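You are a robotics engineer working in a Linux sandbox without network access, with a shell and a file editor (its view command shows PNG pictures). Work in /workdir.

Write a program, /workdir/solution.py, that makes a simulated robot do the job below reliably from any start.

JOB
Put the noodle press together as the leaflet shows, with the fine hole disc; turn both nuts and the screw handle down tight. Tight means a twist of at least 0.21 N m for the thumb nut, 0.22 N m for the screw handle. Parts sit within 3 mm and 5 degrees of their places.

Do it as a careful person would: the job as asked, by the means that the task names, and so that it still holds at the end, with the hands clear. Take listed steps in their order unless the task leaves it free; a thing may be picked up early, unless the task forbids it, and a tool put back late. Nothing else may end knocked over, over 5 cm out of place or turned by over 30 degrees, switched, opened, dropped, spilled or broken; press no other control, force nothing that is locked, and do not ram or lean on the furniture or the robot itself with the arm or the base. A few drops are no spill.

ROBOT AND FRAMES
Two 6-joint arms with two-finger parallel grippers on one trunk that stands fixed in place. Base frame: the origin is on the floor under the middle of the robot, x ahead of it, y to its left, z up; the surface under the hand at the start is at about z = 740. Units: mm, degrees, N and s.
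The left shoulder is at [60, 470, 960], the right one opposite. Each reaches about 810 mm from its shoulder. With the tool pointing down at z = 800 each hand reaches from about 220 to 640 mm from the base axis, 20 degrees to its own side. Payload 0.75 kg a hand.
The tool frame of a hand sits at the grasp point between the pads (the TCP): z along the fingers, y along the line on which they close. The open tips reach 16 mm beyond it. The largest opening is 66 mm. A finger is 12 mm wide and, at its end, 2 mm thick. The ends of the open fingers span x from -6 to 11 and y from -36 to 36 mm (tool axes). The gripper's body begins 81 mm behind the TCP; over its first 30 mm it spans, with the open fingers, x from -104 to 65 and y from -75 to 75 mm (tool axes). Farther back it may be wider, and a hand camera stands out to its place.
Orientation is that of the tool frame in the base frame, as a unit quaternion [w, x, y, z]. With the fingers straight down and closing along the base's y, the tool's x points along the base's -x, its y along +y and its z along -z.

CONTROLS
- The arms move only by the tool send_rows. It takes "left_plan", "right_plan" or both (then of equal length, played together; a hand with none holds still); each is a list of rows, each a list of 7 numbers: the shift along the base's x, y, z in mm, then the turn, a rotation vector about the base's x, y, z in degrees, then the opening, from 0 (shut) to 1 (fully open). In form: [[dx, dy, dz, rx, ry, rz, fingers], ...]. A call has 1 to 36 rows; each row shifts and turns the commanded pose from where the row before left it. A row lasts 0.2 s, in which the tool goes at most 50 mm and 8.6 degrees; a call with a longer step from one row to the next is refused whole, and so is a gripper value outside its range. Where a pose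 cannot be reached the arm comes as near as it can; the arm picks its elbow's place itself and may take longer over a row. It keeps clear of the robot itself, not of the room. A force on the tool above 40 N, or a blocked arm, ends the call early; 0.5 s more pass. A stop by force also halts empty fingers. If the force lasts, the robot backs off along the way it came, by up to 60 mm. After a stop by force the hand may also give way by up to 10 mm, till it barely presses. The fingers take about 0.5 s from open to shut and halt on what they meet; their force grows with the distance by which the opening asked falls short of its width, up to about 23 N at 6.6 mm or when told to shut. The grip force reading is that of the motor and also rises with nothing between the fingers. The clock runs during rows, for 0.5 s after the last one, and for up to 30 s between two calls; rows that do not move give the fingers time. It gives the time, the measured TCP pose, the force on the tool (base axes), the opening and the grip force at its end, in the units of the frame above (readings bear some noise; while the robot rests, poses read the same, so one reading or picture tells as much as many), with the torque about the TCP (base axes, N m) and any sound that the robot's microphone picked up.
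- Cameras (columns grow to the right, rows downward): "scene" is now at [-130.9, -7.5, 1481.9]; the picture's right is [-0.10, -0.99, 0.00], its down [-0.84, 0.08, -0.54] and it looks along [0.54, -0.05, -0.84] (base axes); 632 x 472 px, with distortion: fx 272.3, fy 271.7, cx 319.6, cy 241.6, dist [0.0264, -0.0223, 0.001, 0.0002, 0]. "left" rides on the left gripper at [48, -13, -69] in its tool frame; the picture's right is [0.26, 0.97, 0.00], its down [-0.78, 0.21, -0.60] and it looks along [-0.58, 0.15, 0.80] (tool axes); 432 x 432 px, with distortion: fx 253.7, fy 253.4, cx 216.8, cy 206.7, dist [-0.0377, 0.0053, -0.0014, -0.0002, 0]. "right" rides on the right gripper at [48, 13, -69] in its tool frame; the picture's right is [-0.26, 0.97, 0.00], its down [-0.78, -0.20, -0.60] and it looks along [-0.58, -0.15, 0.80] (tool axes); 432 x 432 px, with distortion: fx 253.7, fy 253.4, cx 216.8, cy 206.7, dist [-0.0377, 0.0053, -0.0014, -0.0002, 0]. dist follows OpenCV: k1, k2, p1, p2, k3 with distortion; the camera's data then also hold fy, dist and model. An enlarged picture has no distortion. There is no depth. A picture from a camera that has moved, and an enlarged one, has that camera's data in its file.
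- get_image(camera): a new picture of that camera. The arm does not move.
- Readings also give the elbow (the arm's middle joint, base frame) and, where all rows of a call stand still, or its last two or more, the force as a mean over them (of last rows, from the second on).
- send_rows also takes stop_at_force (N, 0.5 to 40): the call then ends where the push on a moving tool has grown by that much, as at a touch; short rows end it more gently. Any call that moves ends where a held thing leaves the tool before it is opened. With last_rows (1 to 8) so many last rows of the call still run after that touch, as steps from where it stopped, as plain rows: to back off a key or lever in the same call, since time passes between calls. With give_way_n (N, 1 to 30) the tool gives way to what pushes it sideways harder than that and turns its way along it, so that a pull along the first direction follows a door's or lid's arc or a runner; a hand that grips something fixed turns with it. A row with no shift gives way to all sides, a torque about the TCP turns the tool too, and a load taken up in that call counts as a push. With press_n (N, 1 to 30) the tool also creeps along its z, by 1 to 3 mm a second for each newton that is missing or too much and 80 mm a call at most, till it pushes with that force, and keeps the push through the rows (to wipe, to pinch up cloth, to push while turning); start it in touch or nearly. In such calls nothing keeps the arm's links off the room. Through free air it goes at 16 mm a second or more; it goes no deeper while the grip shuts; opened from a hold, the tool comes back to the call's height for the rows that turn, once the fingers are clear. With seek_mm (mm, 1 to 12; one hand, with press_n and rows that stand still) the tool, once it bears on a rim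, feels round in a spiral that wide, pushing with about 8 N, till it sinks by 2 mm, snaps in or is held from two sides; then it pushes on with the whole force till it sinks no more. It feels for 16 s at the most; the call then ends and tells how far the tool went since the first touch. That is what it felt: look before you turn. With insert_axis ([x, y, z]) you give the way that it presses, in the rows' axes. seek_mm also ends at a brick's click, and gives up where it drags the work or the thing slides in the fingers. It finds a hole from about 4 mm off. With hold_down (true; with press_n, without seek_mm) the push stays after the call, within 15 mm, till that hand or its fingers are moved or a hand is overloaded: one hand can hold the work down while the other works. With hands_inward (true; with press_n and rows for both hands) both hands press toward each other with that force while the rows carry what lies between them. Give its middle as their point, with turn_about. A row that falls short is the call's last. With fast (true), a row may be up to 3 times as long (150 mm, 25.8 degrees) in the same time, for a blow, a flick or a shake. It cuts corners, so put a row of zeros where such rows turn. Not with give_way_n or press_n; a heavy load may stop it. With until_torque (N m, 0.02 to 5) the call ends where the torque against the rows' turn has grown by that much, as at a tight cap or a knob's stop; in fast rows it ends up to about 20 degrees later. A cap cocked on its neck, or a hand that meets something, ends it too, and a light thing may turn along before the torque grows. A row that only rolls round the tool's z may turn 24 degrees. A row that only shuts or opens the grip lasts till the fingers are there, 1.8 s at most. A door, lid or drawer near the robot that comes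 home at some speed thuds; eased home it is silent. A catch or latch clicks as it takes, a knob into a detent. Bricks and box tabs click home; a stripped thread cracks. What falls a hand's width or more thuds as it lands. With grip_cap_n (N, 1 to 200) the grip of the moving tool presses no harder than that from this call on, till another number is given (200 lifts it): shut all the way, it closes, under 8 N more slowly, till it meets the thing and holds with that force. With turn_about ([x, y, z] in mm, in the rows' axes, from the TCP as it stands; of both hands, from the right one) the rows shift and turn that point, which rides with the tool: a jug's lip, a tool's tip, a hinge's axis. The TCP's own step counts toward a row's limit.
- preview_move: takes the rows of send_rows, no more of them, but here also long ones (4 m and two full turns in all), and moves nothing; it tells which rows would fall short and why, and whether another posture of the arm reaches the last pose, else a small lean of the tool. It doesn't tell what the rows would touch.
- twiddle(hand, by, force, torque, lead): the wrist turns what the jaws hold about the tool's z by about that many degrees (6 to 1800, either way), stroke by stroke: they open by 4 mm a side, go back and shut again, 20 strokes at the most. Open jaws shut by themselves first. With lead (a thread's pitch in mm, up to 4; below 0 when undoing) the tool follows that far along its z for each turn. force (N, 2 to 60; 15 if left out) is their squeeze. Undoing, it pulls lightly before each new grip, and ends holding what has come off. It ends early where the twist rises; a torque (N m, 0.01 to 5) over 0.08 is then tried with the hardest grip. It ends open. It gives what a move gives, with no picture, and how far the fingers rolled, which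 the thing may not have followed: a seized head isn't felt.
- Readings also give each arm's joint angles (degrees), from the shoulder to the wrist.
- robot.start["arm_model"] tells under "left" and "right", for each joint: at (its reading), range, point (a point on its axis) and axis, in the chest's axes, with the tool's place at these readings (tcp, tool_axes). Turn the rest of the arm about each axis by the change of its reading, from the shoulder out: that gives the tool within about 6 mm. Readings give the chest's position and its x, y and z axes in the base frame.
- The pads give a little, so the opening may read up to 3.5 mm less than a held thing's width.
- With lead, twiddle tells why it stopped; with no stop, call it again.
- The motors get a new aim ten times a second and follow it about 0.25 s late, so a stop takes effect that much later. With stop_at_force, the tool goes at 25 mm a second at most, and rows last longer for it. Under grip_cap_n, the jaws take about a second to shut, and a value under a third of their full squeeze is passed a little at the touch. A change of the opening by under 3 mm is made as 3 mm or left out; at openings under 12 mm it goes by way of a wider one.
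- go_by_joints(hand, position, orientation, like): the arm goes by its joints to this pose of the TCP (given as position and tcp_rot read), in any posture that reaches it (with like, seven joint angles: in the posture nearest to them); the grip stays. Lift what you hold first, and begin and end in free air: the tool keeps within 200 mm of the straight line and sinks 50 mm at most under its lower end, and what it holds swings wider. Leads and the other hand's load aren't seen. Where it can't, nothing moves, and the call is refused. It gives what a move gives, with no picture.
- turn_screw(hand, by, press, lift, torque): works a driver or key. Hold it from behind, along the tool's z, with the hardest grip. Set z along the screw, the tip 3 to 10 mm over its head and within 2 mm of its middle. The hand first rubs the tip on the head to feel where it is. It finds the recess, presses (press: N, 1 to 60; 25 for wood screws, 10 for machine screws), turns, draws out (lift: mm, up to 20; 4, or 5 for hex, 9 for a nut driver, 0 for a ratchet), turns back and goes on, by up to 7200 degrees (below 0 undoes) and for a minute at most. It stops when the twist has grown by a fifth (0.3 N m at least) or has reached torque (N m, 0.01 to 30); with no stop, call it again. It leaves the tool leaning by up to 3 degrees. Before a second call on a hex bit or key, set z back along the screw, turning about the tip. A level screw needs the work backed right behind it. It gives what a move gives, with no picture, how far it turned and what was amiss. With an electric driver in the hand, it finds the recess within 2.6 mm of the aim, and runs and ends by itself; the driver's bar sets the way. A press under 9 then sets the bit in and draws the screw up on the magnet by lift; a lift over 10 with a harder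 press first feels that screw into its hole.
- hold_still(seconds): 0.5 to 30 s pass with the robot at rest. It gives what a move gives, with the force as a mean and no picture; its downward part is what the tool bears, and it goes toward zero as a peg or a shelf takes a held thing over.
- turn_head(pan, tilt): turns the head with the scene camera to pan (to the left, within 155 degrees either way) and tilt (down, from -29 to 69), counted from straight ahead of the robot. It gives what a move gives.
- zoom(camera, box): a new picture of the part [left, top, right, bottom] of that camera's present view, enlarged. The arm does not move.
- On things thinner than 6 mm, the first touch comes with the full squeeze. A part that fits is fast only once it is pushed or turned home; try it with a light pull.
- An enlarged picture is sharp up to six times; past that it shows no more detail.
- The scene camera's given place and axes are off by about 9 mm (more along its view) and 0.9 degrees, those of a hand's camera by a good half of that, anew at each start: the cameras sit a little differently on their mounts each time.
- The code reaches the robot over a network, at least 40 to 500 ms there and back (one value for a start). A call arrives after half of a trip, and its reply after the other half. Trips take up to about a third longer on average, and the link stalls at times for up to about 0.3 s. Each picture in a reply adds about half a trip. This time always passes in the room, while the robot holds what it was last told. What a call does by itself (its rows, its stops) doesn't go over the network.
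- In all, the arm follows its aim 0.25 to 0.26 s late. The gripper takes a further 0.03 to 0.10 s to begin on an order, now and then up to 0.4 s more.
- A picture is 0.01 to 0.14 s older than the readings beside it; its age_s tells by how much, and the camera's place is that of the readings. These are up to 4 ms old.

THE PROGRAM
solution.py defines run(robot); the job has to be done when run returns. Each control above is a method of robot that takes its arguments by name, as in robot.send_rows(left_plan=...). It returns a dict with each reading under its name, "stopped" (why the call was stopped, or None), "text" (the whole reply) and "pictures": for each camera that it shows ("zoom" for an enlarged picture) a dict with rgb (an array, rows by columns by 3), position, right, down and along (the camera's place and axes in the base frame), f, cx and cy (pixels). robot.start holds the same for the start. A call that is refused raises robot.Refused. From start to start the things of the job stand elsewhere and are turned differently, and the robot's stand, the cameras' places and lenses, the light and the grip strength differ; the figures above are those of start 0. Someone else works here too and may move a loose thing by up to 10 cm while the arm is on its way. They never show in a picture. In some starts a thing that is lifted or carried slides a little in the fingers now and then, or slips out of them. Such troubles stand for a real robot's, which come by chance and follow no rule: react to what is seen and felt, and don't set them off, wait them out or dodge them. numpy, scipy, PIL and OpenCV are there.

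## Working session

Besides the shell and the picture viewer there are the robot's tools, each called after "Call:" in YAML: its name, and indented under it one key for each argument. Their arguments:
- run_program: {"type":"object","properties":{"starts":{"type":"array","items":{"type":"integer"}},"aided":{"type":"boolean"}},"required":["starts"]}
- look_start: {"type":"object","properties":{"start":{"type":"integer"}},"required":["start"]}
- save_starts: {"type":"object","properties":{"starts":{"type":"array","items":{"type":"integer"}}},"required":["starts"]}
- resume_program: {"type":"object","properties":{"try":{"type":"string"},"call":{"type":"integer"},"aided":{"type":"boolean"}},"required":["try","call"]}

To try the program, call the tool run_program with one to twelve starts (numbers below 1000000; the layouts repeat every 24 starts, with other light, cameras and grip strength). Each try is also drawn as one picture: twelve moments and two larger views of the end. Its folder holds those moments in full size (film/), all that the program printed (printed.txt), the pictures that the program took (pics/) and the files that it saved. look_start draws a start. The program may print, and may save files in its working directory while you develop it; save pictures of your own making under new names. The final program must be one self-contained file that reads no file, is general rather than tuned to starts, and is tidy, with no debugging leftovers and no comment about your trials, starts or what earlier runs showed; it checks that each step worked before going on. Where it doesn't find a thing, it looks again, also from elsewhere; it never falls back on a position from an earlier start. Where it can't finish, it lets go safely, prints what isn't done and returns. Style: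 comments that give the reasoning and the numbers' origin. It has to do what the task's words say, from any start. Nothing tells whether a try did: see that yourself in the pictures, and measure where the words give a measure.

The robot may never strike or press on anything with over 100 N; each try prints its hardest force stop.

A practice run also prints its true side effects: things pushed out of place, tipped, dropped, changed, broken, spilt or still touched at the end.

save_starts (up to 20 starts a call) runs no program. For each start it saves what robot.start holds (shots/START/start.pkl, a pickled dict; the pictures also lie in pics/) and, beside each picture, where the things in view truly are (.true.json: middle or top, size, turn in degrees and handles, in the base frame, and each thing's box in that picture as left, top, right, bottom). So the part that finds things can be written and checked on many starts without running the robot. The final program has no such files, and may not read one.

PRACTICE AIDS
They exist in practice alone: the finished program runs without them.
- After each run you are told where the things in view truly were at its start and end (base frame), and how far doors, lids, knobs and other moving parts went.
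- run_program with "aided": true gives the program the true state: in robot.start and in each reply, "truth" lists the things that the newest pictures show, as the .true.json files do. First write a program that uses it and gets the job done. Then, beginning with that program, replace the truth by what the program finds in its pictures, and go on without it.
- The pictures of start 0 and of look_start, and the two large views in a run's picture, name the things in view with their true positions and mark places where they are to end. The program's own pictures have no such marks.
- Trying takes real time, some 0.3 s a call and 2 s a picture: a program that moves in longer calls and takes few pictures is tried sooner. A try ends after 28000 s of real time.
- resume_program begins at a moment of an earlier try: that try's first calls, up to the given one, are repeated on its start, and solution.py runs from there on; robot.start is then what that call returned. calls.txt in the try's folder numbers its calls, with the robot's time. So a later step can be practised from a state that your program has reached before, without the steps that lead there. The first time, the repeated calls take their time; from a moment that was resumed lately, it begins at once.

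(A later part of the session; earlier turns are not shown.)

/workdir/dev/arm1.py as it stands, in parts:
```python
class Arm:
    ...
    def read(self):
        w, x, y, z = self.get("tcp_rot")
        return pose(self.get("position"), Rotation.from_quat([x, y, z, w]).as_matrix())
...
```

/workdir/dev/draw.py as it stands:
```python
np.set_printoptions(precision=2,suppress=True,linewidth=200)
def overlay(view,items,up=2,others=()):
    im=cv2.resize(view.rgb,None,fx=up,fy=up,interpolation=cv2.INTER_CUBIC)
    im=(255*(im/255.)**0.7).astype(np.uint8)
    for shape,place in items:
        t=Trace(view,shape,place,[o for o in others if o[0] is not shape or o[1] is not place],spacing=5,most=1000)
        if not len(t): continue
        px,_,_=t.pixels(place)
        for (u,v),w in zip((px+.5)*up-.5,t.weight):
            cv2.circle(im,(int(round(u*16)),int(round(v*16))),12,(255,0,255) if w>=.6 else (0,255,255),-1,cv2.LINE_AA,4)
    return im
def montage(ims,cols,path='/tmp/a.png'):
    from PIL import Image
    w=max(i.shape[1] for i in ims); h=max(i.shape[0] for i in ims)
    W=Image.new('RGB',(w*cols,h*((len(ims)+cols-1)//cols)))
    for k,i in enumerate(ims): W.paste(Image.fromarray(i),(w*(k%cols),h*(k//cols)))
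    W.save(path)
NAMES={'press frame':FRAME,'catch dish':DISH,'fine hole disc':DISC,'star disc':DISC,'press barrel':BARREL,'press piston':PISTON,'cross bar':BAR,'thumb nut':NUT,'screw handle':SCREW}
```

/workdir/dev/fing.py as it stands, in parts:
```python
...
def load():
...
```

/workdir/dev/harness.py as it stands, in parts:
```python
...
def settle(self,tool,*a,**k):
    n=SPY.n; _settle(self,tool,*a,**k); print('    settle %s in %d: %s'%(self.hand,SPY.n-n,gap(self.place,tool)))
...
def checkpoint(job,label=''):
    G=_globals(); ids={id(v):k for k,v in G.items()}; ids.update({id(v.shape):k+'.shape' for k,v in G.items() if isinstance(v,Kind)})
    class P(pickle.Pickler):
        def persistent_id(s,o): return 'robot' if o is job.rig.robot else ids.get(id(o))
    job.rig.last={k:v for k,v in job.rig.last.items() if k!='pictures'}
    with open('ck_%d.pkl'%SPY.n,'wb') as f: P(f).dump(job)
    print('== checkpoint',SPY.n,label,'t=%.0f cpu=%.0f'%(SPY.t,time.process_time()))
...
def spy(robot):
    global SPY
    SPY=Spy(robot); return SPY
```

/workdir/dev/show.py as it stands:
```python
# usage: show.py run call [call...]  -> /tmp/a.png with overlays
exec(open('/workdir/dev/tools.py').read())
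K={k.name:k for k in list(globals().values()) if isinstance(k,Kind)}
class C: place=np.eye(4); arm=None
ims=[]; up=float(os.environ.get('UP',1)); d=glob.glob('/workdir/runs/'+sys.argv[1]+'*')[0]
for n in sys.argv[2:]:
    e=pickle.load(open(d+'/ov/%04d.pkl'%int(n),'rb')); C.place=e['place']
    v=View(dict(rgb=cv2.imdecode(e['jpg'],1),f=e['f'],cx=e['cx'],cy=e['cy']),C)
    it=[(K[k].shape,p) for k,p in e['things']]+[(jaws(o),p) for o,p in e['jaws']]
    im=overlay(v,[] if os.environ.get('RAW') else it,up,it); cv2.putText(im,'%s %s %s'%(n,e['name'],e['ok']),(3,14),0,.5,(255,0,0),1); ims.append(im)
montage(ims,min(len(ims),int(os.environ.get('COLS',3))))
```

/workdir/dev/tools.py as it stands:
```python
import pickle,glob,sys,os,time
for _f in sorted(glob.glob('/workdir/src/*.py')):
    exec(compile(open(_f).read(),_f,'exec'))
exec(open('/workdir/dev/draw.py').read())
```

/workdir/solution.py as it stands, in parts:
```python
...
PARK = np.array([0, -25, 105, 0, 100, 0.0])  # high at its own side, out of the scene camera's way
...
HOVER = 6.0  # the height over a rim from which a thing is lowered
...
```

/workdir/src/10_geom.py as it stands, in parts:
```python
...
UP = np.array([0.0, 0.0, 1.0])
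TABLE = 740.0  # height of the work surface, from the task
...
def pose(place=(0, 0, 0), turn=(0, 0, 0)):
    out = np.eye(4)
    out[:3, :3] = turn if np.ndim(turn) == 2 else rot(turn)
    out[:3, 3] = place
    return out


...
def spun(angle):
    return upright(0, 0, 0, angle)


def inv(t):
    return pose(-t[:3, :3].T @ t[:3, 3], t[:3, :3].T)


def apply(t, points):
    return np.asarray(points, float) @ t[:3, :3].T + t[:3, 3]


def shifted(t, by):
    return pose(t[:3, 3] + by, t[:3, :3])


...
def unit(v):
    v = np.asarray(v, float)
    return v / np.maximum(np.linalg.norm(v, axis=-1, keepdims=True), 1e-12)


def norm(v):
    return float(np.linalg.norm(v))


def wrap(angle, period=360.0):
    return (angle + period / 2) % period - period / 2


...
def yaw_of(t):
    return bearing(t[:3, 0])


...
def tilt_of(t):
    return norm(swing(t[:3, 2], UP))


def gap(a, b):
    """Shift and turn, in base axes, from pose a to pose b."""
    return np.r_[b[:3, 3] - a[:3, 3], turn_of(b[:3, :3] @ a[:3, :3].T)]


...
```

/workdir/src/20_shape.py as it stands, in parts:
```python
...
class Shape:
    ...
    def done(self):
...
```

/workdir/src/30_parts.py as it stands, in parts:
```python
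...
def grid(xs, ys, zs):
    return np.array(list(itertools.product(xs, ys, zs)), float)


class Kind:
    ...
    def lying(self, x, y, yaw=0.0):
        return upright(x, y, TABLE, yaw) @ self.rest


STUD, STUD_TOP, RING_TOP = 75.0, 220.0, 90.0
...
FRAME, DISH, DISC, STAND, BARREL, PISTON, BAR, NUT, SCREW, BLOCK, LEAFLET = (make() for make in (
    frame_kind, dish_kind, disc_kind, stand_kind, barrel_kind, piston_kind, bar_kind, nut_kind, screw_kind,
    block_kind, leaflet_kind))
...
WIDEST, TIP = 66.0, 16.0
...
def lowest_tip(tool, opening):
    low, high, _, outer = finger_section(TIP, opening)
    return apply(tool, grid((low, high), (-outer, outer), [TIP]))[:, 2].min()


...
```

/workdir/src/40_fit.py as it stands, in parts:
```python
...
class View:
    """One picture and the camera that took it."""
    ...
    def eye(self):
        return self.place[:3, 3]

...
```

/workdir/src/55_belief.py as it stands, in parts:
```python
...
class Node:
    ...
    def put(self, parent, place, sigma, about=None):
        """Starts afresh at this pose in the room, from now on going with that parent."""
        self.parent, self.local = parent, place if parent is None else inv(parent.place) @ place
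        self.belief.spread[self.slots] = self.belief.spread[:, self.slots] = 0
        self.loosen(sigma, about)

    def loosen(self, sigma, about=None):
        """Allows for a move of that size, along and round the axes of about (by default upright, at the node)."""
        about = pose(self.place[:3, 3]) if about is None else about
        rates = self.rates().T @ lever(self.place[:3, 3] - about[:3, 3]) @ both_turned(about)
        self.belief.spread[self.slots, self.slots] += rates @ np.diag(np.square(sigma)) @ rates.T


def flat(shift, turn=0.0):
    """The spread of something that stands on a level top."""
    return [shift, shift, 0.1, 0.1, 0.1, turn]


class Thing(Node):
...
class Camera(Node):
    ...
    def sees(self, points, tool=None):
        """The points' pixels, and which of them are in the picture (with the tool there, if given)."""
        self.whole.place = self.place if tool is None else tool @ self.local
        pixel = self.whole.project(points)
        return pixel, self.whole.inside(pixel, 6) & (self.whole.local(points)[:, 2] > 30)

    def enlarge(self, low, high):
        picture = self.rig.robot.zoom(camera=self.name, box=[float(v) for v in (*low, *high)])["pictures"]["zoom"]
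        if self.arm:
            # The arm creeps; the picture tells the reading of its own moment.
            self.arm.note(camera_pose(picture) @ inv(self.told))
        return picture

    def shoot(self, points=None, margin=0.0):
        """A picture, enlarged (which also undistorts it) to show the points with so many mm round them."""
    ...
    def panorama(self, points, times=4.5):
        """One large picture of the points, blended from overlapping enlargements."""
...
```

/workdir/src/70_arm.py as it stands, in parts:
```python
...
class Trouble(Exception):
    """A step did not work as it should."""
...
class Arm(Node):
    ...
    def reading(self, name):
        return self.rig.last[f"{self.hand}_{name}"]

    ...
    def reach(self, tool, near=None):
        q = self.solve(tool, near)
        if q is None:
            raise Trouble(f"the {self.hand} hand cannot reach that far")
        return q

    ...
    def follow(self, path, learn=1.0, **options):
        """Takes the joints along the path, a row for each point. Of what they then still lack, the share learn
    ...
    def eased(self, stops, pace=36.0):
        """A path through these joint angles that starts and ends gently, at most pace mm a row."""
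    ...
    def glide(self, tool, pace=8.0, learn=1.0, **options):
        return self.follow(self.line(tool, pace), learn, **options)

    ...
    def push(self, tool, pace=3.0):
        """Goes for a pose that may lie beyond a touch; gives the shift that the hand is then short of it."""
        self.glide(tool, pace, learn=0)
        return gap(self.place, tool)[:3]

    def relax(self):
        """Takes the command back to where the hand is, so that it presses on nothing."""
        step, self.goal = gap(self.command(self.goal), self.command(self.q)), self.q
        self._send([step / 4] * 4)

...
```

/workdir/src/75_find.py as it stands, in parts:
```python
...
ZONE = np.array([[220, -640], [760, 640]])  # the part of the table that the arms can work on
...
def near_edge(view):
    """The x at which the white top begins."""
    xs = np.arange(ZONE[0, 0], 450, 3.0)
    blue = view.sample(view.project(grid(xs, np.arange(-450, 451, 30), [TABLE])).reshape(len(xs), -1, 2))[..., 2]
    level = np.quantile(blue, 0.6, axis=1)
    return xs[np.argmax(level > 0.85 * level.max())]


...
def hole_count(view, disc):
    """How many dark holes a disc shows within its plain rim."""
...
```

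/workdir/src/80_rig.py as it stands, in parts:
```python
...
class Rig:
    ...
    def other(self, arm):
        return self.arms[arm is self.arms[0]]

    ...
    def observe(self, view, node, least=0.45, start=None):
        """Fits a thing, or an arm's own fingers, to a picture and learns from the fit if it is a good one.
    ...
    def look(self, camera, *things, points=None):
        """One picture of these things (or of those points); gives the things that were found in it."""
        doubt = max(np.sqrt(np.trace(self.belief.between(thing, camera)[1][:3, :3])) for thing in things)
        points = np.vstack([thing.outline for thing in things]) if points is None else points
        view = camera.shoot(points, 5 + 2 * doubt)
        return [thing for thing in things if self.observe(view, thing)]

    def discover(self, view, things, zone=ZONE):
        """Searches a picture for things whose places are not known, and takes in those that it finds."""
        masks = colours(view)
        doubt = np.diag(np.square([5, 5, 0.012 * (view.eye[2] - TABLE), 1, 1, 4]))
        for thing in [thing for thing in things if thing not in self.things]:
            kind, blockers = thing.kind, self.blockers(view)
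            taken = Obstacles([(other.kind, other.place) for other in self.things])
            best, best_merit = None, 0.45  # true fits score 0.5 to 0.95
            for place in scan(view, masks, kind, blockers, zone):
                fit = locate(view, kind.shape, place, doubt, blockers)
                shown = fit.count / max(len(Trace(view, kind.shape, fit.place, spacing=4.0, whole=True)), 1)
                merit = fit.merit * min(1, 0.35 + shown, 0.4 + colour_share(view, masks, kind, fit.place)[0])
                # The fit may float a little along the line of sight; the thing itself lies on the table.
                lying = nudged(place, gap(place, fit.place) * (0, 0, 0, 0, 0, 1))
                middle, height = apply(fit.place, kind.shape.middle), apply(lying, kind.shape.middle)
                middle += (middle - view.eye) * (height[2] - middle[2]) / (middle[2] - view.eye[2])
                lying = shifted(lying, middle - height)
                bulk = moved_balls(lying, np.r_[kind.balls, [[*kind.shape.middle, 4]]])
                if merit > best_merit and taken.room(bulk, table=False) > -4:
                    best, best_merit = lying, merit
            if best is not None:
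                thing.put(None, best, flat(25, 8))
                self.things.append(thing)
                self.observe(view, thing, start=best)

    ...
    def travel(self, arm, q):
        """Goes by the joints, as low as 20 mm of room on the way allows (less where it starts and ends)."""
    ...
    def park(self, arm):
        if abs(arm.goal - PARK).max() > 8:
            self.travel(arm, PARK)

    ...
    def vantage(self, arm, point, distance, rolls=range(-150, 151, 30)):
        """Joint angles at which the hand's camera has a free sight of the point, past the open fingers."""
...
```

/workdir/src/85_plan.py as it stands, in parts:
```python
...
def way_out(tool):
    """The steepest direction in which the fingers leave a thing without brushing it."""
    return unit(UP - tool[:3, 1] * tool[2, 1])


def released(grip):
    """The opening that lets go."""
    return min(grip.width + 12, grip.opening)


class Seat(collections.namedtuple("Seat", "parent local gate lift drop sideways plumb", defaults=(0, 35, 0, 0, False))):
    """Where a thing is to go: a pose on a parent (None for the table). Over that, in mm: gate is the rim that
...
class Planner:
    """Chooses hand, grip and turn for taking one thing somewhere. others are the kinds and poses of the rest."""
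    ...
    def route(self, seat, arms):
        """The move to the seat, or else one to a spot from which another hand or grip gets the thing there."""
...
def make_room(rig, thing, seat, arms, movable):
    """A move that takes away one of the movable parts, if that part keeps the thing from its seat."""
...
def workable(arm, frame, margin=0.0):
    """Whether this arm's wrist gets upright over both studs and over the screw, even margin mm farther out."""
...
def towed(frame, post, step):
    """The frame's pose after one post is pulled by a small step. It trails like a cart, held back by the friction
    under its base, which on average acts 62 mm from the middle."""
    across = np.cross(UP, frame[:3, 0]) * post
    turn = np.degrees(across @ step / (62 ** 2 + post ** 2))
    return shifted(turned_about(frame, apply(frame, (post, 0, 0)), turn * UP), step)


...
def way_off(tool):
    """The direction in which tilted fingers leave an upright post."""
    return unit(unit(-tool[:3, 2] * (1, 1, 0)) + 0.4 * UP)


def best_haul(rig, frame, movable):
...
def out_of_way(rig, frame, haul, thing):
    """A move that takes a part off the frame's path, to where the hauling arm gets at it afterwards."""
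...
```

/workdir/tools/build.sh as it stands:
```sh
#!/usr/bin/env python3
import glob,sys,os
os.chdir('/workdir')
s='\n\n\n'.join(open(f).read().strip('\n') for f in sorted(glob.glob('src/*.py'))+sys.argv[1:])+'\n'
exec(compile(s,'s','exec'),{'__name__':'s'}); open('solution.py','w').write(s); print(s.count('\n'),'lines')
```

View /workdir/start0/pics/000_scene.png

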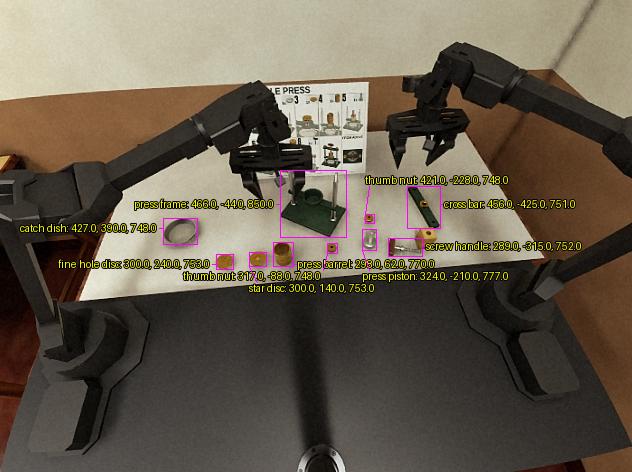

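```bash
cd /workdir && cp src/90_job.py dev/old_90_job.py && python3 - <<'EOF'
import re
p='src/80_rig.py'; s=open(p).read()
s=s.replace('''    def discover(self, view, things, zone=ZONE):''','''    def confirm(self, camera, thing):
        """Looks at a thing that stands on the table. One that has gone is forgotten, and so searched for anew."""
        thing.loosen(flat(0.7, 0.5))
        if not self.look(camera, thing):
            self.forget(thing)
            raise Trouble(f"the {thing.name} is not where it was")

    def forget(self, thing):
        self.things = [other for other in self.things if thing not in (other, other.root)]
        for arm in self.arms:
            arm.load = None if arm.load is thing else arm.load

    def discover(self, view, things, zone=ZONE):''')
s=s.replace('''                thing.put(None, best, flat(25, 8))
''','''                # Of the turns that look alike, the one nearest to its last keeps what it bears on the right side.
                turn = yaw_of(thing.place) - yaw_of(best)
                thing.put(None, best @ spun(turn - wrap(turn, kind.period or 360)), flat(25, 8))
''')
open(p,'w').write(s)
EOF
cat > src/87_handle.py <<'EOF'
# ---------------------------------------------------------------- taking and putting

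def approach(rig, arm, thing, hold, within=1.0):
    """Brings the open fingers round a thing, looking again as they come nearer."""
    def over(height):
        tool = thing.place @ hold
        return shifted(tool, height * way_out(tool))

    rig.travel(arm, arm.reach(over(60)))
    rig.confirm(arm.camera, thing)
    arm.glide(over(30), 12)
    rig.confirm(arm.camera, thing)
    for _ in range(3):
        arm.settle(over(16), -10 * way_out(arm.place))
        rig.confirm(arm.camera, thing)
        if norm(gap(arm.place, over(16))[:2]) < within:
            break
    arm.glide(over(0), 5)


def holds(arm, width):
    """The pads give, so the opening reads up to 3.5 mm less than the width that they hold."""
    return max(width - 4.5, 0.4) < arm.reading("opening") < width + 2


def close_on(arm, thing, width):
    arm.grip(0)
    if not holds(arm, width):
        raise Trouble(f"the fingers missed the {thing.name}")
    # Closing draws the thing to the middle between the fingers.
    thing.put(arm, thing.place, [1, 1.5, 1, 2, 2, 1], arm.place)
    arm.load = thing


def look_at_load(rig, arm):
    """Finds how the thing lies in the fingers. It may have slid along the pads, or swung between them."""
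    for doubt in (1, 4, 10):
        arm.load.loosen([doubt, 0.2, doubt, doubt / 2, 2 * doubt, doubt / 2], arm.place)
        if rig.look(arm.camera, arm.load):
            return
    raise Trouble(f"the {arm.load.name} is not as it should be in the fingers")


def pick(rig, move):
    thing, arm, grip = move.thing, move.arm, move.grip
    rig.park(rig.other(arm))
    arm.grip(grip.opening)
    approach(rig, arm, thing, grip.hold)
    if lowest_tip(arm.place, grip.opening) < TABLE + 1:
        arm.push(shifted(arm.place, -2.5 * UP))
    close_on(arm, thing, grip.width)
    arm.relax()
    arm.glide(shifted(arm.place, 25 * UP), 6)
    look_at_load(rig, arm)


def let_go(arm, grip, parent, sigma):
    thing = arm.load
    arm.relax()
    arm.load = None
    thing.put(parent, thing.place, sigma)
    arm.grip(released(grip))


def misfit(thing, seat):
    """How far a thing is from its seat: sideways, in height, and in tilt."""
    off = inv(seat.place) @ thing.place
    return norm(off[:2, 3]), off[2, 3], tilt_of(off)


def lay_down(rig, move):
    """Puts the held thing on the table."""
    thing, arm, seat = move.thing, move.arm, move.seat
    rig.travel(arm, arm.reach(seat.way(inv(thing.local))[0]))
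    look_at_load(rig, arm)
    _, hover, down = seat.way(inv(thing.local))
    arm.glide(hover, 8)
    for depth in (4, 9):
        if arm.push(shifted(down, -depth * UP))[2] < -2.5:
            break
    if misfit(thing, seat)[1] > 8:
        raise Trouble(f"something lies where the {thing.name} was to go")
    let_go(arm, move.grip, None, np.zeros(6))
    thing.put(None, shifted(seat.place, gap(seat.place, thing.place)[:3] * (1, 1, 0)), flat(3, 3))
    arm.glide(shifted(arm.place, 30 * way_out(arm.place)), 8)
    rig.confirm(arm.camera, thing)


def bring(rig, arm, seat):
    """Carries the held thing to just over the rim of its seat."""
    def way():
        return seat.way(inv(arm.load.local))

    rig.travel(arm, arm.reach(way()[0]))
    look_at_load(rig, arm)
    for k in range(1, len(way()) - 1):
        rig.confirm(arm.camera, seat.parent.root)
        arm.glide(way()[k], 10)
    rig.confirm(arm.camera, seat.parent.root)


def line_up(rig, arm, seat, within):
    """Brings the held thing to rest over the rim, true to a picture that shows it together with its seat."""
    thing = arm.load
    for _ in range(5):
        arm.settle(seat.way(inv(thing.local))[-2], within=min(within, 0.7))
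        thing.loosen([0.3, 0.1, 0.3, 0.2, 0.5, 0.2], arm.place)
        seen = rig.look(arm.camera, seat.parent, thing, points=np.r_[thing.outline, thing.outline - (HOVER + 12) * UP])
        if thing not in seen:
            look_at_load(rig, arm)
        # What counts is the part of it that meets the rim: for the bar, that is its two ends.
        rim = [(-STUD, 0, 0), (STUD, 0, 0)] if thing.kind is BAR else [(0, 0, 0)]
        if np.linalg.norm((apply(thing.place, rim) - apply(seat.place, rim))[:, :2], axis=1).max() < within:
            break


def lower(rig, arm, seat, within):
    """Lowers the held thing into its seat. Where it is caught on the rim, it is lifted and lined up again."""
    thing = arm.load
    for _ in range(4):
        line_up(rig, arm, seat, within)
        start = arm.place
        depth = misfit(thing, seat)[1] - seat.drop
        # The joints are soft, about 0.6 N a millimetre, so a few millimetres beyond a touch press but lightly.
        for down in sorted({min(depth, HOVER + 6), depth + (0 if seat.drop else 3)}):
            short = arm.push(shifted(start, -down * UP))
            print("push", down, short, arm.reading("ft_force"), gap(seat.place, thing.place))
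            if short[2] < -4.5:
                break
        if misfit(thing, seat)[1] < seat.drop + 3:
            return
        arm.push(start)
    raise Trouble(f"the {thing.name} does not go in")


def insert(rig, move, within):
    thing, arm, seat = move.thing, move.arm, move.seat
    bring(rig, arm, seat)
    lower(rig, arm, seat, within)
    let_go(arm, move.grip, seat.parent, np.zeros(6))
    thing.put(seat.parent, seat.place, [1.5, 1.5, 2, 3, 3, 0.5])
    arm.glide(shifted(arm.place, 25 * way_out(arm.place)), 6)
    rig.confirm(arm.camera, seat.parent.root)
    if not rig.look(arm.camera, thing):
        rig.forget(thing)
    print("seated", thing.name, gap(seat.place, thing.place))


def slide_in(rig, move):
    """Sets the dish under the bridge. It shifts as it falls flat, so it is taken again till it lies right."""
    thing, arm, seat = move.thing, move.arm, move.seat
    try:
        bring(rig, arm, seat)
        lower(rig, arm, seat, 1.0)
        for attempt in range(4):
            let_go(arm, move.grip, seat.parent, np.zeros(6))
            thing.put(seat.parent, seat.place, flat(3, 0.5))
            rig.look(arm.camera, seat.parent, thing)
            off = gap(thing.place, seat.place)[:3] * (1, 1, 0)
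            print("dish off", off)
            if norm(off) < 1.3 or attempt == 3:
                break
            close_on(arm, thing, move.grip.width)
            arm.push(shifted(arm.place, off * (1 + 1 / norm(off))), 1.5)
    finally:
        pass
    out = unit((arm.place - seat.place)[:3, 3] * (1, 1, 0))
    arm.glide(shifted(arm.place, 14 * unit(way_out(arm.place) - arm.place[:3, 2])), 4)
    arm.glide(shifted(arm.place, 50 * out + 10 * UP), 8)
    rig.confirm(arm.camera, seat.parent)
    rig.look(arm.camera, thing)
    print("seated", thing.name, gap(seat.place, thing.place))


def drag(rig, frame, haul):
    """Pinches a post and pulls the frame along its path, leg by leg."""
    def post(place):
        return apply(place, (haul.post, 0, PINCH))

    def before(distance):
        return shifted(haul.hold, post(frame.place) - post(haul.path[0]) + distance * way_off(haul.hold))

    arm = haul.arm
    rig.park(rig.other(arm))
    arm.grip(36)
    rig.travel(arm, arm.reach(before(55)))
    rig.confirm(arm.camera, frame)
    arm.settle(before(25), -10 * way_off(haul.hold))
    rig.confirm(arm.camera, frame)
    arm.glide(before(0), 5)
    try:
        arm.grip(0)
        if not holds(arm, 14):
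            raise Trouble("the fingers missed the post")
        start, lag = shifted(arm.place, -post(frame.place)), np.zeros(3)
        for place in [*haul.path[2:-1:2], *haul.path[-1:] * 4]:
            was = arm.place
            # The soft arm trails its command by up to 3 cm under this load; each leg allows for the last one's lag.
            lag = arm.push(shifted(start, post(place) + lag), 5) * (1, 1, 0)
            frame.local = towed(frame.place, haul.post, gap(was, arm.place)[:3] * (1, 1, 0))
            frame.loosen([3, 3, 1, 1, 1, 3])
            rig.confirm(arm.camera, frame)
            print("leg", lag, arm.reading("ft_force"), arm.opening, gap(place, frame.place), tilt_of(frame.place))
            if not holds(arm, 14) or tilt_of(frame.place) > 6 or norm(lag) > 45:
                raise Trouble("the frame does not follow")
            if workable(arm, frame.place, 10):
                break
    finally:
        arm.relax()
        arm.grip(36)
        arm.glide(shifted(arm.place, 45 * way_off(haul.hold)), 8)
        frame.put(None, FRAME.lying(*frame.place[:2, 3], yaw_of(frame.place)), flat(4, 3))
    rig.confirm(arm.camera, frame)
EOF
cat > src/90_job.py <<'EOF'
# ---------------------------------------------------------------- the job

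class Job:
    def __init__(self, robot):
        self.rig = Rig(robot)
        new = functools.partial(Thing, self.rig.belief)
        self.leaflet, self.frame, self.block = new(LEAFLET), new(FRAME), new(BLOCK)
        self.dish, self.barrel, self.piston, self.bar, self.screw = map(new, (DISH, BARREL, PISTON, BAR, SCREW))
        self.discs, self.nuts = [new(DISC), new(DISC)], [new(NUT), new(NUT)]
        # Large things are searched for first: a small one may fit a part of a large one.
        self.loose = [self.frame, self.bar, self.dish, self.screw, self.barrel, self.block, self.piston,
                      *self.discs, *self.nuts]
        self.done = []

    def steps(self):
        """The parts in the leaflet's order, each with its seat and how closely it is lined up (a third of its play)."""
        frame = self.frame
        return [(self.dish, Seat(frame, pose((0, 0, 12)), lift=50, sideways=92), 1.0),
                (self.discs[0], Seat(frame, pose((0, 0, 74)), 16, 60, drop=18), 0.8),
                (self.barrel, Seat(frame, pose((0, 0, 77)), 13, 50), 1.0),
                (self.piston, Seat(self.barrel, pose(), 60, 25), 0.6),
                (self.bar, Seat(frame, pose((0, 0, BAR_SEAT)), 30, 20), 0.7),
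                (self.nuts[0], Seat(frame, pose((-STUD, 0, NUT_SEAT)), 16, 12, plumb=True), 0.5),
                (self.nuts[1], Seat(frame, pose((STUD, 0, NUT_SEAT)), 16, 12, plumb=True), 0.5),
                (self.screw, Seat(frame, pose((0, 0, BOSS_TOP - 57)), 57, 10, plumb=True), 0.8)]

    # ---- looking

    def overview(self):
        return self.rig.head.panorama(np.r_[grid(*ZONE.T, (TABLE, TABLE + 100)), [[850, 0, TABLE + 290]]])

    def wake(self):
        rig = self.rig
        for arm in rig.arms:
            arm.follow(arm.eased([arm.goal, PARK]))
        view = self.overview()
        rig.discover(view, [self.leaflet], np.array([[560, -350], [900, 350]]))
        rig.discover(view, self.loose)
        rig.near = near_edge(view)
        self.discs.sort(key=lambda disc: -hole_count(view, disc))
        for arm in rig.arms:
            self.calibrate(arm)
        for disc in self.discs:
            stand = Thing(rig.belief, STAND)
            stand.put(None, STAND.lying(*disc.place[:2, 3]), flat(2))
            rig.things.append(stand)

    def calibrate(self, arm):
        rig = self.rig
        rig.travel(arm, np.array([-35 * np.sign(arm.link.shoulder[1]), -10, 100, 0, 90, 0]))
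        for opening in (10, 33, WIDEST):
            arm.grip(opening)
            view = View(arm.camera.enlarge((40, 90), (382, 432)), arm.camera)
            rig.observe(view, arm)
        for rolls in ((-30, 0, 30), (-120, -90, 90, 120)):
            q = rig.vantage(arm, apply(self.frame.place, (0, 0, 80)), 330, rolls)
            if q is not None:
                rig.travel(arm, q)
                view = arm.camera.shoot()
                for thing in sorted(rig.things, key=lambda thing: thing is not self.frame):
                    if arm.camera.sees(thing.outline)[1].mean() > 0.7:
                        rig.observe(view, thing)
        rig.park(arm)

    def survey(self):
        """Checks where everything stands, since someone may have moved it, and searches for what is missing."""
        rig = self.rig
        for arm in rig.arms:
            rig.park(arm)
        view = self.overview()
        for thing in self.loose:
            if thing in rig.things and thing.parent is None:
                thing.loosen(flat(0.7, 0.5))
                if not rig.observe(view, thing):
                    rig.forget(thing)
        rig.discover(view, [thing for thing in self.loose if thing not in self.done])
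        rig.things += [thing for thing in self.done if thing not in rig.things]

    # ---- building

    def movable(self, but=None):
        return [thing for thing, _, _ in self.steps()
                if thing in self.rig.things and thing.parent is None and thing.kind is not DISC and thing is not but]

    def shift(self, move):
        pick(self.rig, move)
        lay_down(self.rig, move)

    def haul(self):
        rig = self.rig
        haul = best_haul(rig, self.frame, self.movable())
        if haul is None:
            raise Trouble("the frame cannot be brought within reach")
        print("HAUL", haul.arm.hand, haul.post, len(haul.path), gap(haul.path[0], haul.path[-1]), [t.name for t in haul.in_way])
        for thing in haul.in_way:
            move = out_of_way(rig, self.frame, haul, thing)
            if move is None:
                raise Trouble(f"the {thing.name} is in the frame's way")
            self.shift(move)
        drag(rig, self.frame, haul)

    def advance(self, thing, seat, within):
        """One move toward getting the thing into its seat."""
        rig = self.rig
        able = [arm for arm in rig.arms if workable(arm, self.frame.place)]
        arms = able if seat.plumb else rig.arms
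        # With the bar on, the frame is top-heavy and its posts are hard to get at: it is pulled near before.
        move = (able or thing is not self.bar) and (
            Planner(rig, thing).route(seat, arms) or make_room(rig, thing, seat, arms, self.movable(but=thing)))
        if move:
            print("MOVE", move.thing.name, move.arm.hand, "cost %.1f" % move.cost, move.seat.place[:3, 3], "tilt", tilt_of(move.thing.place @ move.grip.hold @ pose(turn=(180, 0, 0))))
        if not move and able:
            raise Trouble(f"neither hand gets the {thing.name} to its place")
        elif not move:
            self.haul()
        elif move.seat.parent is None:
            self.shift(move)
        else:
            pick(rig, move)
            if seat.sideways:
                slide_in(rig, move)
            else:
                insert(rig, move, within)
            self.done.append(thing)
EOF
cat > dev/expH.py <<'EOF'
np.set_printoptions(precision=1,suppress=True,linewidth=200)
def run(robot):
    job=Job(spy(robot)); rig=job.rig
    job.wake(); print('near',rig.near,'disc x',job.discs[0].place[0,3])
    for k in range(5):
        thing,seat,within=job.steps()[k]
        for _ in range(4):
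            job.survey(); checkpoint(job,thing.name)
            job.advance(thing,seat,within)
            if thing in job.done: break
    job.survey(); checkpoint(job,'end')
EOF
tools/build.sh dev/harness.py dev/expH.py
```

```text
2130 lines
```

Call:
run_program:
  starts: [0]
  aided: true

```text
start 0: the program crashed; ended at 175 s after 130 calls; force stops 0; side effects: np dish is still touched; picture: runs/024_start0/film.png
truly, at the start (base frame, mm): press frame middle [466.0, -44.0, 850.0], turned -123.0 degrees; catch dish middle [427.0, 390.0, 748.0], turned -143.0 degrees; fine hole disc middle [300.0, 240.0, 753.0], turned -90.0 degrees; press barrel middle [298.0, 62.0, 770.0], turned 52.0 degrees; press piston middle [324.0, -210.0, 777.0], turned 111.0 degrees; cross bar middle [456.0, -425.0, 751.0], turned -172.0 degrees; thumb nut middle [421.0, -228.0, 748.0], turned 3.0 degrees; thumb nut middle [317.0, -88.0, 748.0], turned -164.0 degrees; screw handle middle [289.0, -315.0, 752.0], turned 161.0 degrees; star disc middle [300.0, 140.0, 753.0], turned -90.0 degrees
truly, at the end (base frame, mm): press frame middle [466.0, -44.0, 850.0], turned -123.0 degrees; catch dish middle [469.0, -44.0, 769.0], turned -21.0 degrees; fine hole disc middle [300.0, 240.0, 753.0], turned -90.0 degrees; press barrel middle [298.0, 62.0, 770.0], turned 52.0 degrees; press piston middle [324.0, -210.0, 777.0], turned 111.0 degrees; cross bar middle [456.0, -425.0, 751.0], turned -172.0 degrees; thumb nut middle [421.0, -228.0, 748.0], turned 3.0 degrees; thumb nut middle [317.0, -88.0, 748.0], turned -164.0 degrees; screw handle middle [289.0, -315.0, 752.0], turned 161.0 degrees; star disc middle [300.0, 140.0, 753.0], turned -90.0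 degrees; noodle press leaflet middle [743.0, -51.0, 873.0], turned -91.0 degrees
 left sees frame   NO sc 0.00 n 0 sur 0.0 d [0. 0. 0. 0. 0. 0.] err [ 2.5 -1.3  0.5] tilt 0.0/0
    [112] left sees dish    ok sc 0.88 n 184 sur 0.0 d [-0. -0. -0. -0.  0. -0.] err [-1.6  1.4  1.6] tilt 9.0/9
push 11.200381170725564 [-3.   3.6 -9.8] [-7.1, 7.4, 8.7] [ 2.5 -2.3 10.7 -9.6 -2.8  0. ]
    settle left in 2: [ 0.1  0.3  1.2 -0.1 -0.1 -0.3]
    [117] left sees frame   NO sc 0.00 n 0 sur 0.0 d [0. 0. 0. 0. 0. 0.] err [ 2.5 -1.3  0.5] tilt 0.0/0
    [117] left sees dish    ok sc 0.88 n 180 sur 0.0 d [ 0.   0.   0.1 -0.  -0.   0. ] err [-1.1  1.   1.3] tilt 9.0/9
    settle left in 4: [ 0.1  0.2  0.7 -0.1 -0.2 -0. ]
    [122] left sees frame   ok sc 0.86 n 32 sur 0.2 d [-0.1 -0.2  0.1  0.  -0.  -0. ] err [ 2.5 -1.3  0.5] tilt 0.0/0
    [122] left sees dish    ok sc 0.89 n 180 sur 0.0 d [-0. -0. -0. -0. -0. -0.] err [-1.5  1.3  1.6] tilt 8.9/9
    settle left in 1: [ 0.4 -0.5 -0.7  0.2  0.  -0.1]
    [124] left sees frame   ok sc 0.78 n 33 sur 0.2 d [ 0.1  0.1  0.  -0.   0.   0. ] err [ 2.5 -1.3  0.5] tilt 0.0/0
    [124] left sees dish    ok sc 0.91 n 175 sur 0.0 d [-0. -0. -0.  0.  0. -0.] err [-2.   1.   1.4] tilt 9.1/9
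    settle left in 1: [-0.2 -0.3  0.7 -0.2  0.2  0.1]
    [126] left sees frame   ok sc 0.89 n 29 sur 0.0 d [ 0.1 -0.  -0.1  0.  -0.   0. ] err [ 2.5 -1.3  0.5] tilt 0.0/0
    [126] left sees dish    ok sc 0.90 n 180 sur 0.0 d [ 0.  0.  0. -0. -0.  0.] err [-2.2  1.6  1.7] tilt 9.0/9
    settle left in 1: [-0.2  0.6 -0.2 -0.1 -0.  -0.1]
    [128] left sees frame   ok sc 0.83 n 29 sur 0.1 d [ 0.1  0.  -0.1  0.  -0.  -0. ] err [ 2.5 -1.3  0.5] tilt 0.0/0
    [128] left sees dish    ok sc 0.90 n 173 sur 0.0 d [-0.   0.   0.1 -0.   0.  -0. ] err [-2.   1.   1.6] tilt 8.9/9
push 12.0 [-2.9  3.5 -9.5] [-5.8, 6.9, 8.1] [ 2.9 -2.5 10.5 -9.4 -2.9  0.1]
Traceback (most recent call last):
  File "solution.py", line 2128, in run
    job.advance(thing,seat,within)
    ~~~~~~~~~~~^^^^^^^^^^^^^^^^^^^
  File "solution.py", line 2051, in advance
    slide_in(rig, move)
    ~~~~~~~~^^^^^^^^^^^
  File "solution.py", line 1869, in slide_in
    lower(rig, arm, seat, 1.0)
    ~~~~~^^^^^^^^^^^^^^^^^^^^^
  File "solution.py", line 1848, in lower
    raise Trouble(f"the {thing.name} does not go in")
<run_path>.Trouble: the dish does not go in
```

```bash
cd /workdir && grep -n -v "sees\|settle" runs/024_start0/printed.txt | head -30; grep -n "sees\|settle" runs/024_start0/printed.txt | sed -n 55,100p; python3 dev/show.py 024_start0 $(ls runs/024_start0/ov | grep pkl | tail -1 | cut -c1-4) 
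```

```text
44:near 220.0 disc x 296.6430335800168
56:== checkpoint 50 dish t=62 cpu=20
57:MOVE dish left cost 3.3 [466.3 -42.9 752. ] tilt 20.994722606878547
75:push 12.0 [-2.2  3.4 -9. ] [-8.0, 8.2, 9.2] [ 2.4 -2.5 10.9 -9.4 -2.8  0.3]
91:push 11.398388544737486 [-2.8  3.3 -9.9] [-6.5, 8.6, 10.7] [ 2.1 -2.4 10.7 -9.5 -2.9  0.1]
107:push 11.200381170725564 [-3.   3.6 -9.8] [-7.1, 7.4, 8.7] [ 2.5 -2.3 10.7 -9.6 -2.8  0. ]
123:push 12.0 [-2.9  3.5 -9.5] [-5.8, 6.9, 8.1] [ 2.9 -2.5 10.5 -9.4 -2.9  0.1]
124:Traceback (most recent call last):
125:  File "<frozen runpy>", line 203, in _run_module_as_main
126:  File "<frozen runpy>", line 88, in _run_code
129:  File "solution.py", line 2128, in run
130:    job.advance(thing,seat,within)
131:    ~~~~~~~~~~~^^^^^^^^^^^^^^^^^^^
132:  File "solution.py", line 2051, in advance
133:    slide_in(rig, move)
134:    ~~~~~~~~^^^^^^^^^^^
135:  File "solution.py", line 1869, in slide_in
136:    lower(rig, arm, seat, 1.0)
137:    ~~~~~^^^^^^^^^^^^^^^^^^^^^
138:  File "solution.py", line 1848, in lower
139:    raise Trouble(f"the {thing.name} does not go in")
140:<run_path>.Trouble: the dish does not go in
58:    [53] left sees dish    ok sc 0.49 n 442 sur 2.0 d [ 2.3 -2.3  2.4 -0.2 -0.1 -0.8] err [-1.7 -1.3  0.5] tilt 0.1/0
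59:    [55] left sees dish    ok sc 0.53 n 382 sur 0.4 d [ 0.3  0.3  0.1 -0.1 -0.1 -0. ] err [-1.7 -1.1  0.5] tilt 0.1/0
60:    settle left in 3: [-0.5  0.3  0.3  0.   0.1 -0.3]
61:    [59] left sees dish    ok sc 0.53 n 360 sur 0.4 d [ 0.2  0.2  0.3 -0.1 -0.   0.3] err [-1.7 -1.   0.5] tilt 0.1/0
62:    settle left in 1: [-0.4  0.1 -0.1 -0.  -0.   0.1]
63:    [61] left sees dish    ok sc 0.51 n 366 sur 0.6 d [ 0.3 -0.1 -0.1 -0.1 -0.1 -0.6] err [-1.5 -1.   0.5] tilt 0.2/0
64:    [66] left sees dish    ok sc 0.92 n 307 sur 0.9 d [ 1.5  0.4 -0.1  0.1 -0.1 -0.3] err [ 0.2 -1.3  0.8] tilt 0.3/0
65:    [68] left sees dish    ok sc 0.86 n 308 sur 0.5 d [-0.   0.2 -0.   0.4 -0.   0.1] err [-0.2 -0.5  0.2] tilt 8.3/8
66:    [69] left sees frame   ok sc 0.68 n 69 sur 0.1 d [-0.5 -0.1 -0.5  0.   0.1 -0.1] err [1.3 0.3 0.5] tilt 0.0/0
67:    [71] left sees frame   ok sc 0.96 n 73 sur 0.3 d [-0.4 -0.5  0.3 -0.1  0.  -0.1] err [1.2 0.2 0.5] tilt 0.1/0
68:    [73] left sees frame   ok sc 0.83 n 83 sur 4.2 d [ 3.1 -2.3 -1.   0.  -0.   0.5] err [ 2.4 -1.1  0.5] tilt 0.1/0
69:    settle left in 3: [-0.4  0.2 -0.1 -0.2 -0.2 -0.3]
70:    [77] left sees frame   NO sc 0.00 n 0 sur 0.0 d [0. 0. 0. 0. 0. 0.] err [ 2.4 -1.1  0.5] tilt 0.1/0
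71:    [77] left sees dish    ok sc 0.88 n 172 sur 0.2 d [-0.   0.1  0.1  0.   0.1 -0. ] err [-2.1  1.4  1.2] tilt 8.6/9
72:    settle left in 3: [-0.5  0.2 -1.1 -0.1  0.1 -0.1]
73:    [81] left sees frame   NO sc 0.00 n 0 sur 0.0 d [0. 0. 0. 0. 0. 0.] err [ 2.4 -1.1  0.5] tilt 0.1/0
74:    [81] left sees dish    ok sc 0.91 n 168 sur 0.0 d [-0.  0.  0.  0.  0. -0.] err [-2.1  1.   1.4] tilt 8.9/9
76:    settle left in 1: [-0.   0.6 -0.   0.   0.1 -0. ]
77:    [85] left sees frame   ok sc 0.83 n 33 sur 0.1 d [ 0.1 -0.2 -0.2  0.  -0.   0. ] err [ 2.4 -1.1  0.5] tilt 0.1/0
78:    [85] left sees dish    ok sc 0.90 n 175 sur 0.0 d [-0.   0.   0.1 -0.   0.  -0. ] err [-1.7  1.3  1.6] tilt 9.1/9
79:    settle left in 1: [-0.1 -0.2  0.1 -0.2 -0.1  0.1]
80:    [87] left sees frame   ok sc 0.81 n 30 sur 0.9 d [0.1 0.  0.2 0.  0.  0. ] err [ 2.4 -1.2  0.5] tilt 0.1/0
81:    [87] left sees dish    ok sc 0.88 n 177 sur 0.0 d [-0.  0.  0.  0.  0. -0.] err [-1.5  1.8  1.1] tilt 8.8/9
82:    settle left in 1: [ 0.3  0.1 -1.3 -0.1  0.3  0.1]
83:    [89] left sees frame   NO sc 0.00 n 0 sur 0.0 d [0. 0. 0. 0. 0. 0.] err [ 2.4 -1.2  0.5] tilt 0.1/0
84:    [89] left sees dish    ok sc 0.91 n 172 sur 0.0 d [ 0.  0.  0.  0. -0.  0.] err [-1.6  1.5  1.5] tilt 9.0/9
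85:    settle left in 2: [-0.   0.5 -0.4 -0.3 -0.1 -0.2]
86:    [92] left sees frame   NO sc 0.00 n 0 sur 0.0 d [0. 0. 0. 0. 0. 0.] err [ 2.4 -1.2  0.5] tilt 0.1/0
87:    [92] left sees dish    ok sc 0.89 n 172 sur 0.0 d [-0.  0.  0.  0.  0. -0.] err [-1.2  1.   1.5] tilt 8.7/9
88:    settle left in 3: [ 0.3  0.4  0.6 -0.1  0.1  0.1]
89:    [96] left sees frame   ok sc 0.87 n 32 sur 0.3 d [ 0.2 -0.2  0.2  0.  -0.   0. ] err [ 2.5 -1.2  0.5] tilt 0.0/0
90:    [96] left sees dish    ok sc 0.90 n 183 sur 0.0 d [ 0. -0. -0.  0. -0.  0.] err [-1.9  0.9  1.8] tilt 9.0/9
92:    settle left in 1: [-0.  -0.1  0.8 -0.1 -0.  -0.1]
93:    [100] left sees frame   ok sc 0.85 n 31 sur 0.4 d [ 0.   0.1 -0.4  0.  -0.   0. ] err [ 2.5 -1.2  0.5] tilt 0.0/0
94:    [100] left sees dish    ok sc 0.91 n 180 sur 0.0 d [-0.   0.   0.1 -0.   0.  -0. ] err [-1.5  1.5  1.9] tilt 9.1/9
95:    settle left in 1: [-0.3 -0.2 -0.5  0.1  0.1  0. ]
96:    [102] left sees frame   ok sc 0.86 n 28 sur 0.2 d [ 0.1  0.   0.1  0.   0.  -0. ] err [ 2.5 -1.3  0.5] tilt 0.0/0
97:    [102] left sees dish    ok sc 0.90 n 172 sur 0.0 d [-0.  0. -0.  0.  0. -0.] err [-2.   1.5  2. ] tilt 9.2/9
98:    settle left in 3: [-0.2  0.2 -0.3 -0.1  0.3  0.1]
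99:    [106] left sees frame   ok sc 0.86 n 29 sur 0.0 d [ 0.1 -0.  -0.   0.  -0.   0. ] err [ 2.5 -1.3  0.5] tilt 0.0/0
100:    [106] left sees dish    ok sc 0.89 n 175 sur 0.0 d [ 0. -0. -0. -0. -0.  0.] err [-2.   1.4  1.8] tilt 9.0/9
101:    settle left in 1: [-0.2  0.5  0.4  0.1  0.   0. ]
102:    [108] left sees frame   ok sc 0.91 n 29 sur 0.3 d [ 0.1 -0.  -0.2  0.  -0.  -0. ] err [ 2.5 -1.3  0.5] tilt 0.0/0
103:    [108] left sees dish    ok sc 0.88 n 178 sur 0.0 d [-0.  0. -0.  0. -0. -0.] err [-1.4  1.   1.2] tilt 9.1/9
104:    settle left in 3: [ 0.1  0.1  0.7 -0.   0.2  0.1]
105:    [112] left sees frame   NO sc 0.00 n 0 sur 0.0 d [0. 0. 0. 0. 0. 0.] err [ 2.5 -1.3  0.5] tilt 0.0/0
```

View /workdir/runs/024_start0/film.png

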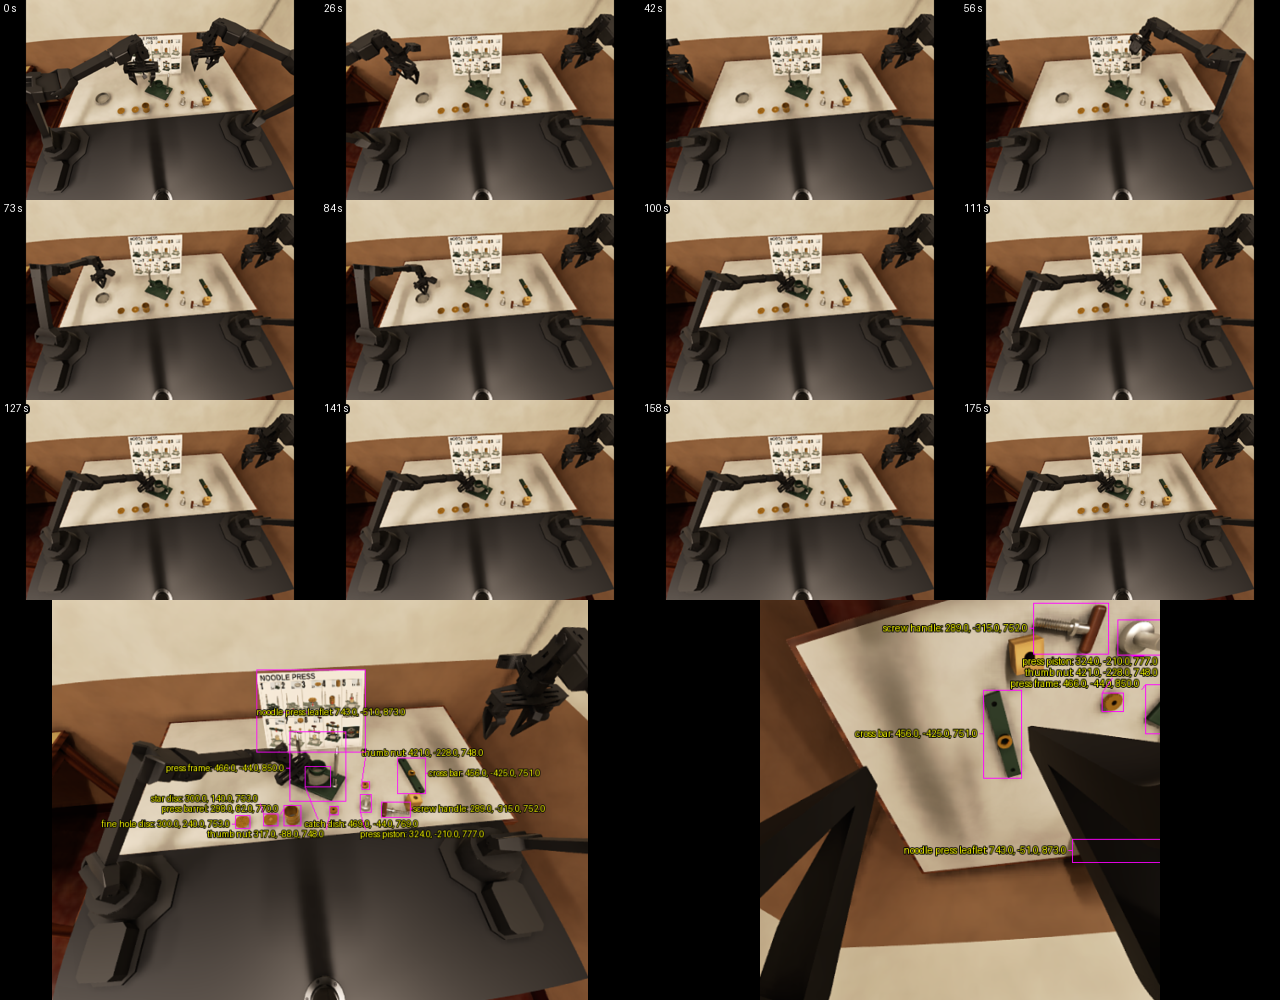

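```bash
cd /workdir && python3 dev/show.py 024_start0 61 68 69 71 73 85
```

```text
(no output)
```

View /tmp/a.png

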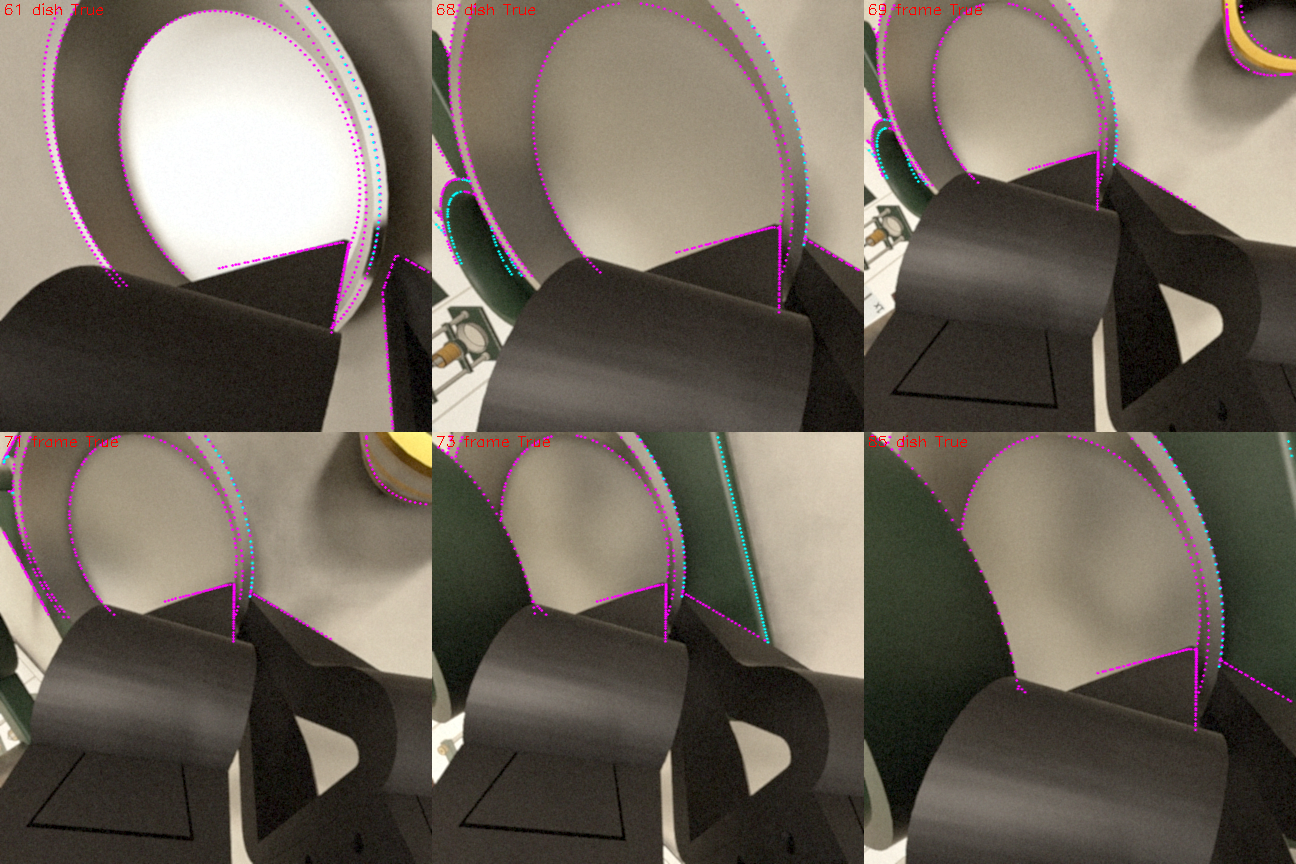

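```bash
cd /workdir && cat > /tmp/t.py <<'EOF'
exec(open('/workdir/dev/tools.py').read())
class C: place=np.eye(4); arm=None
ims=[]
for n,derr in((73,(-2.0,1.2,1.3)),(85,(-1.7,1.3,1.6))):
    e=pickle.load(open('runs/024_start0/ov/%04d.pkl'%n,'rb')); C.place=shifted(e['place'],-np.array(derr))
    v=View(dict(rgb=cv2.imdecode(e['jpg'],1),f=e['f'],cx=e['cx'],cy=e['cy']),C)
    T=dict(e['things']); it=[(FRAME.shape,shifted(T['frame'],(-2.4,1.1,-.5))),(DISH.shape,shifted(T['dish'],-np.array(derr)))]
    print(e['f'], apply(inv(it[0][1]),v.eye))
    ims.append(overlay(v,it,1.6,it))
montage(ims,2)
EOF
python3 /tmp/t.py
```

```text
240.8 [ 16.92  79.2  103.17]
344.4 [ 15.99  76.25 102.48]
```

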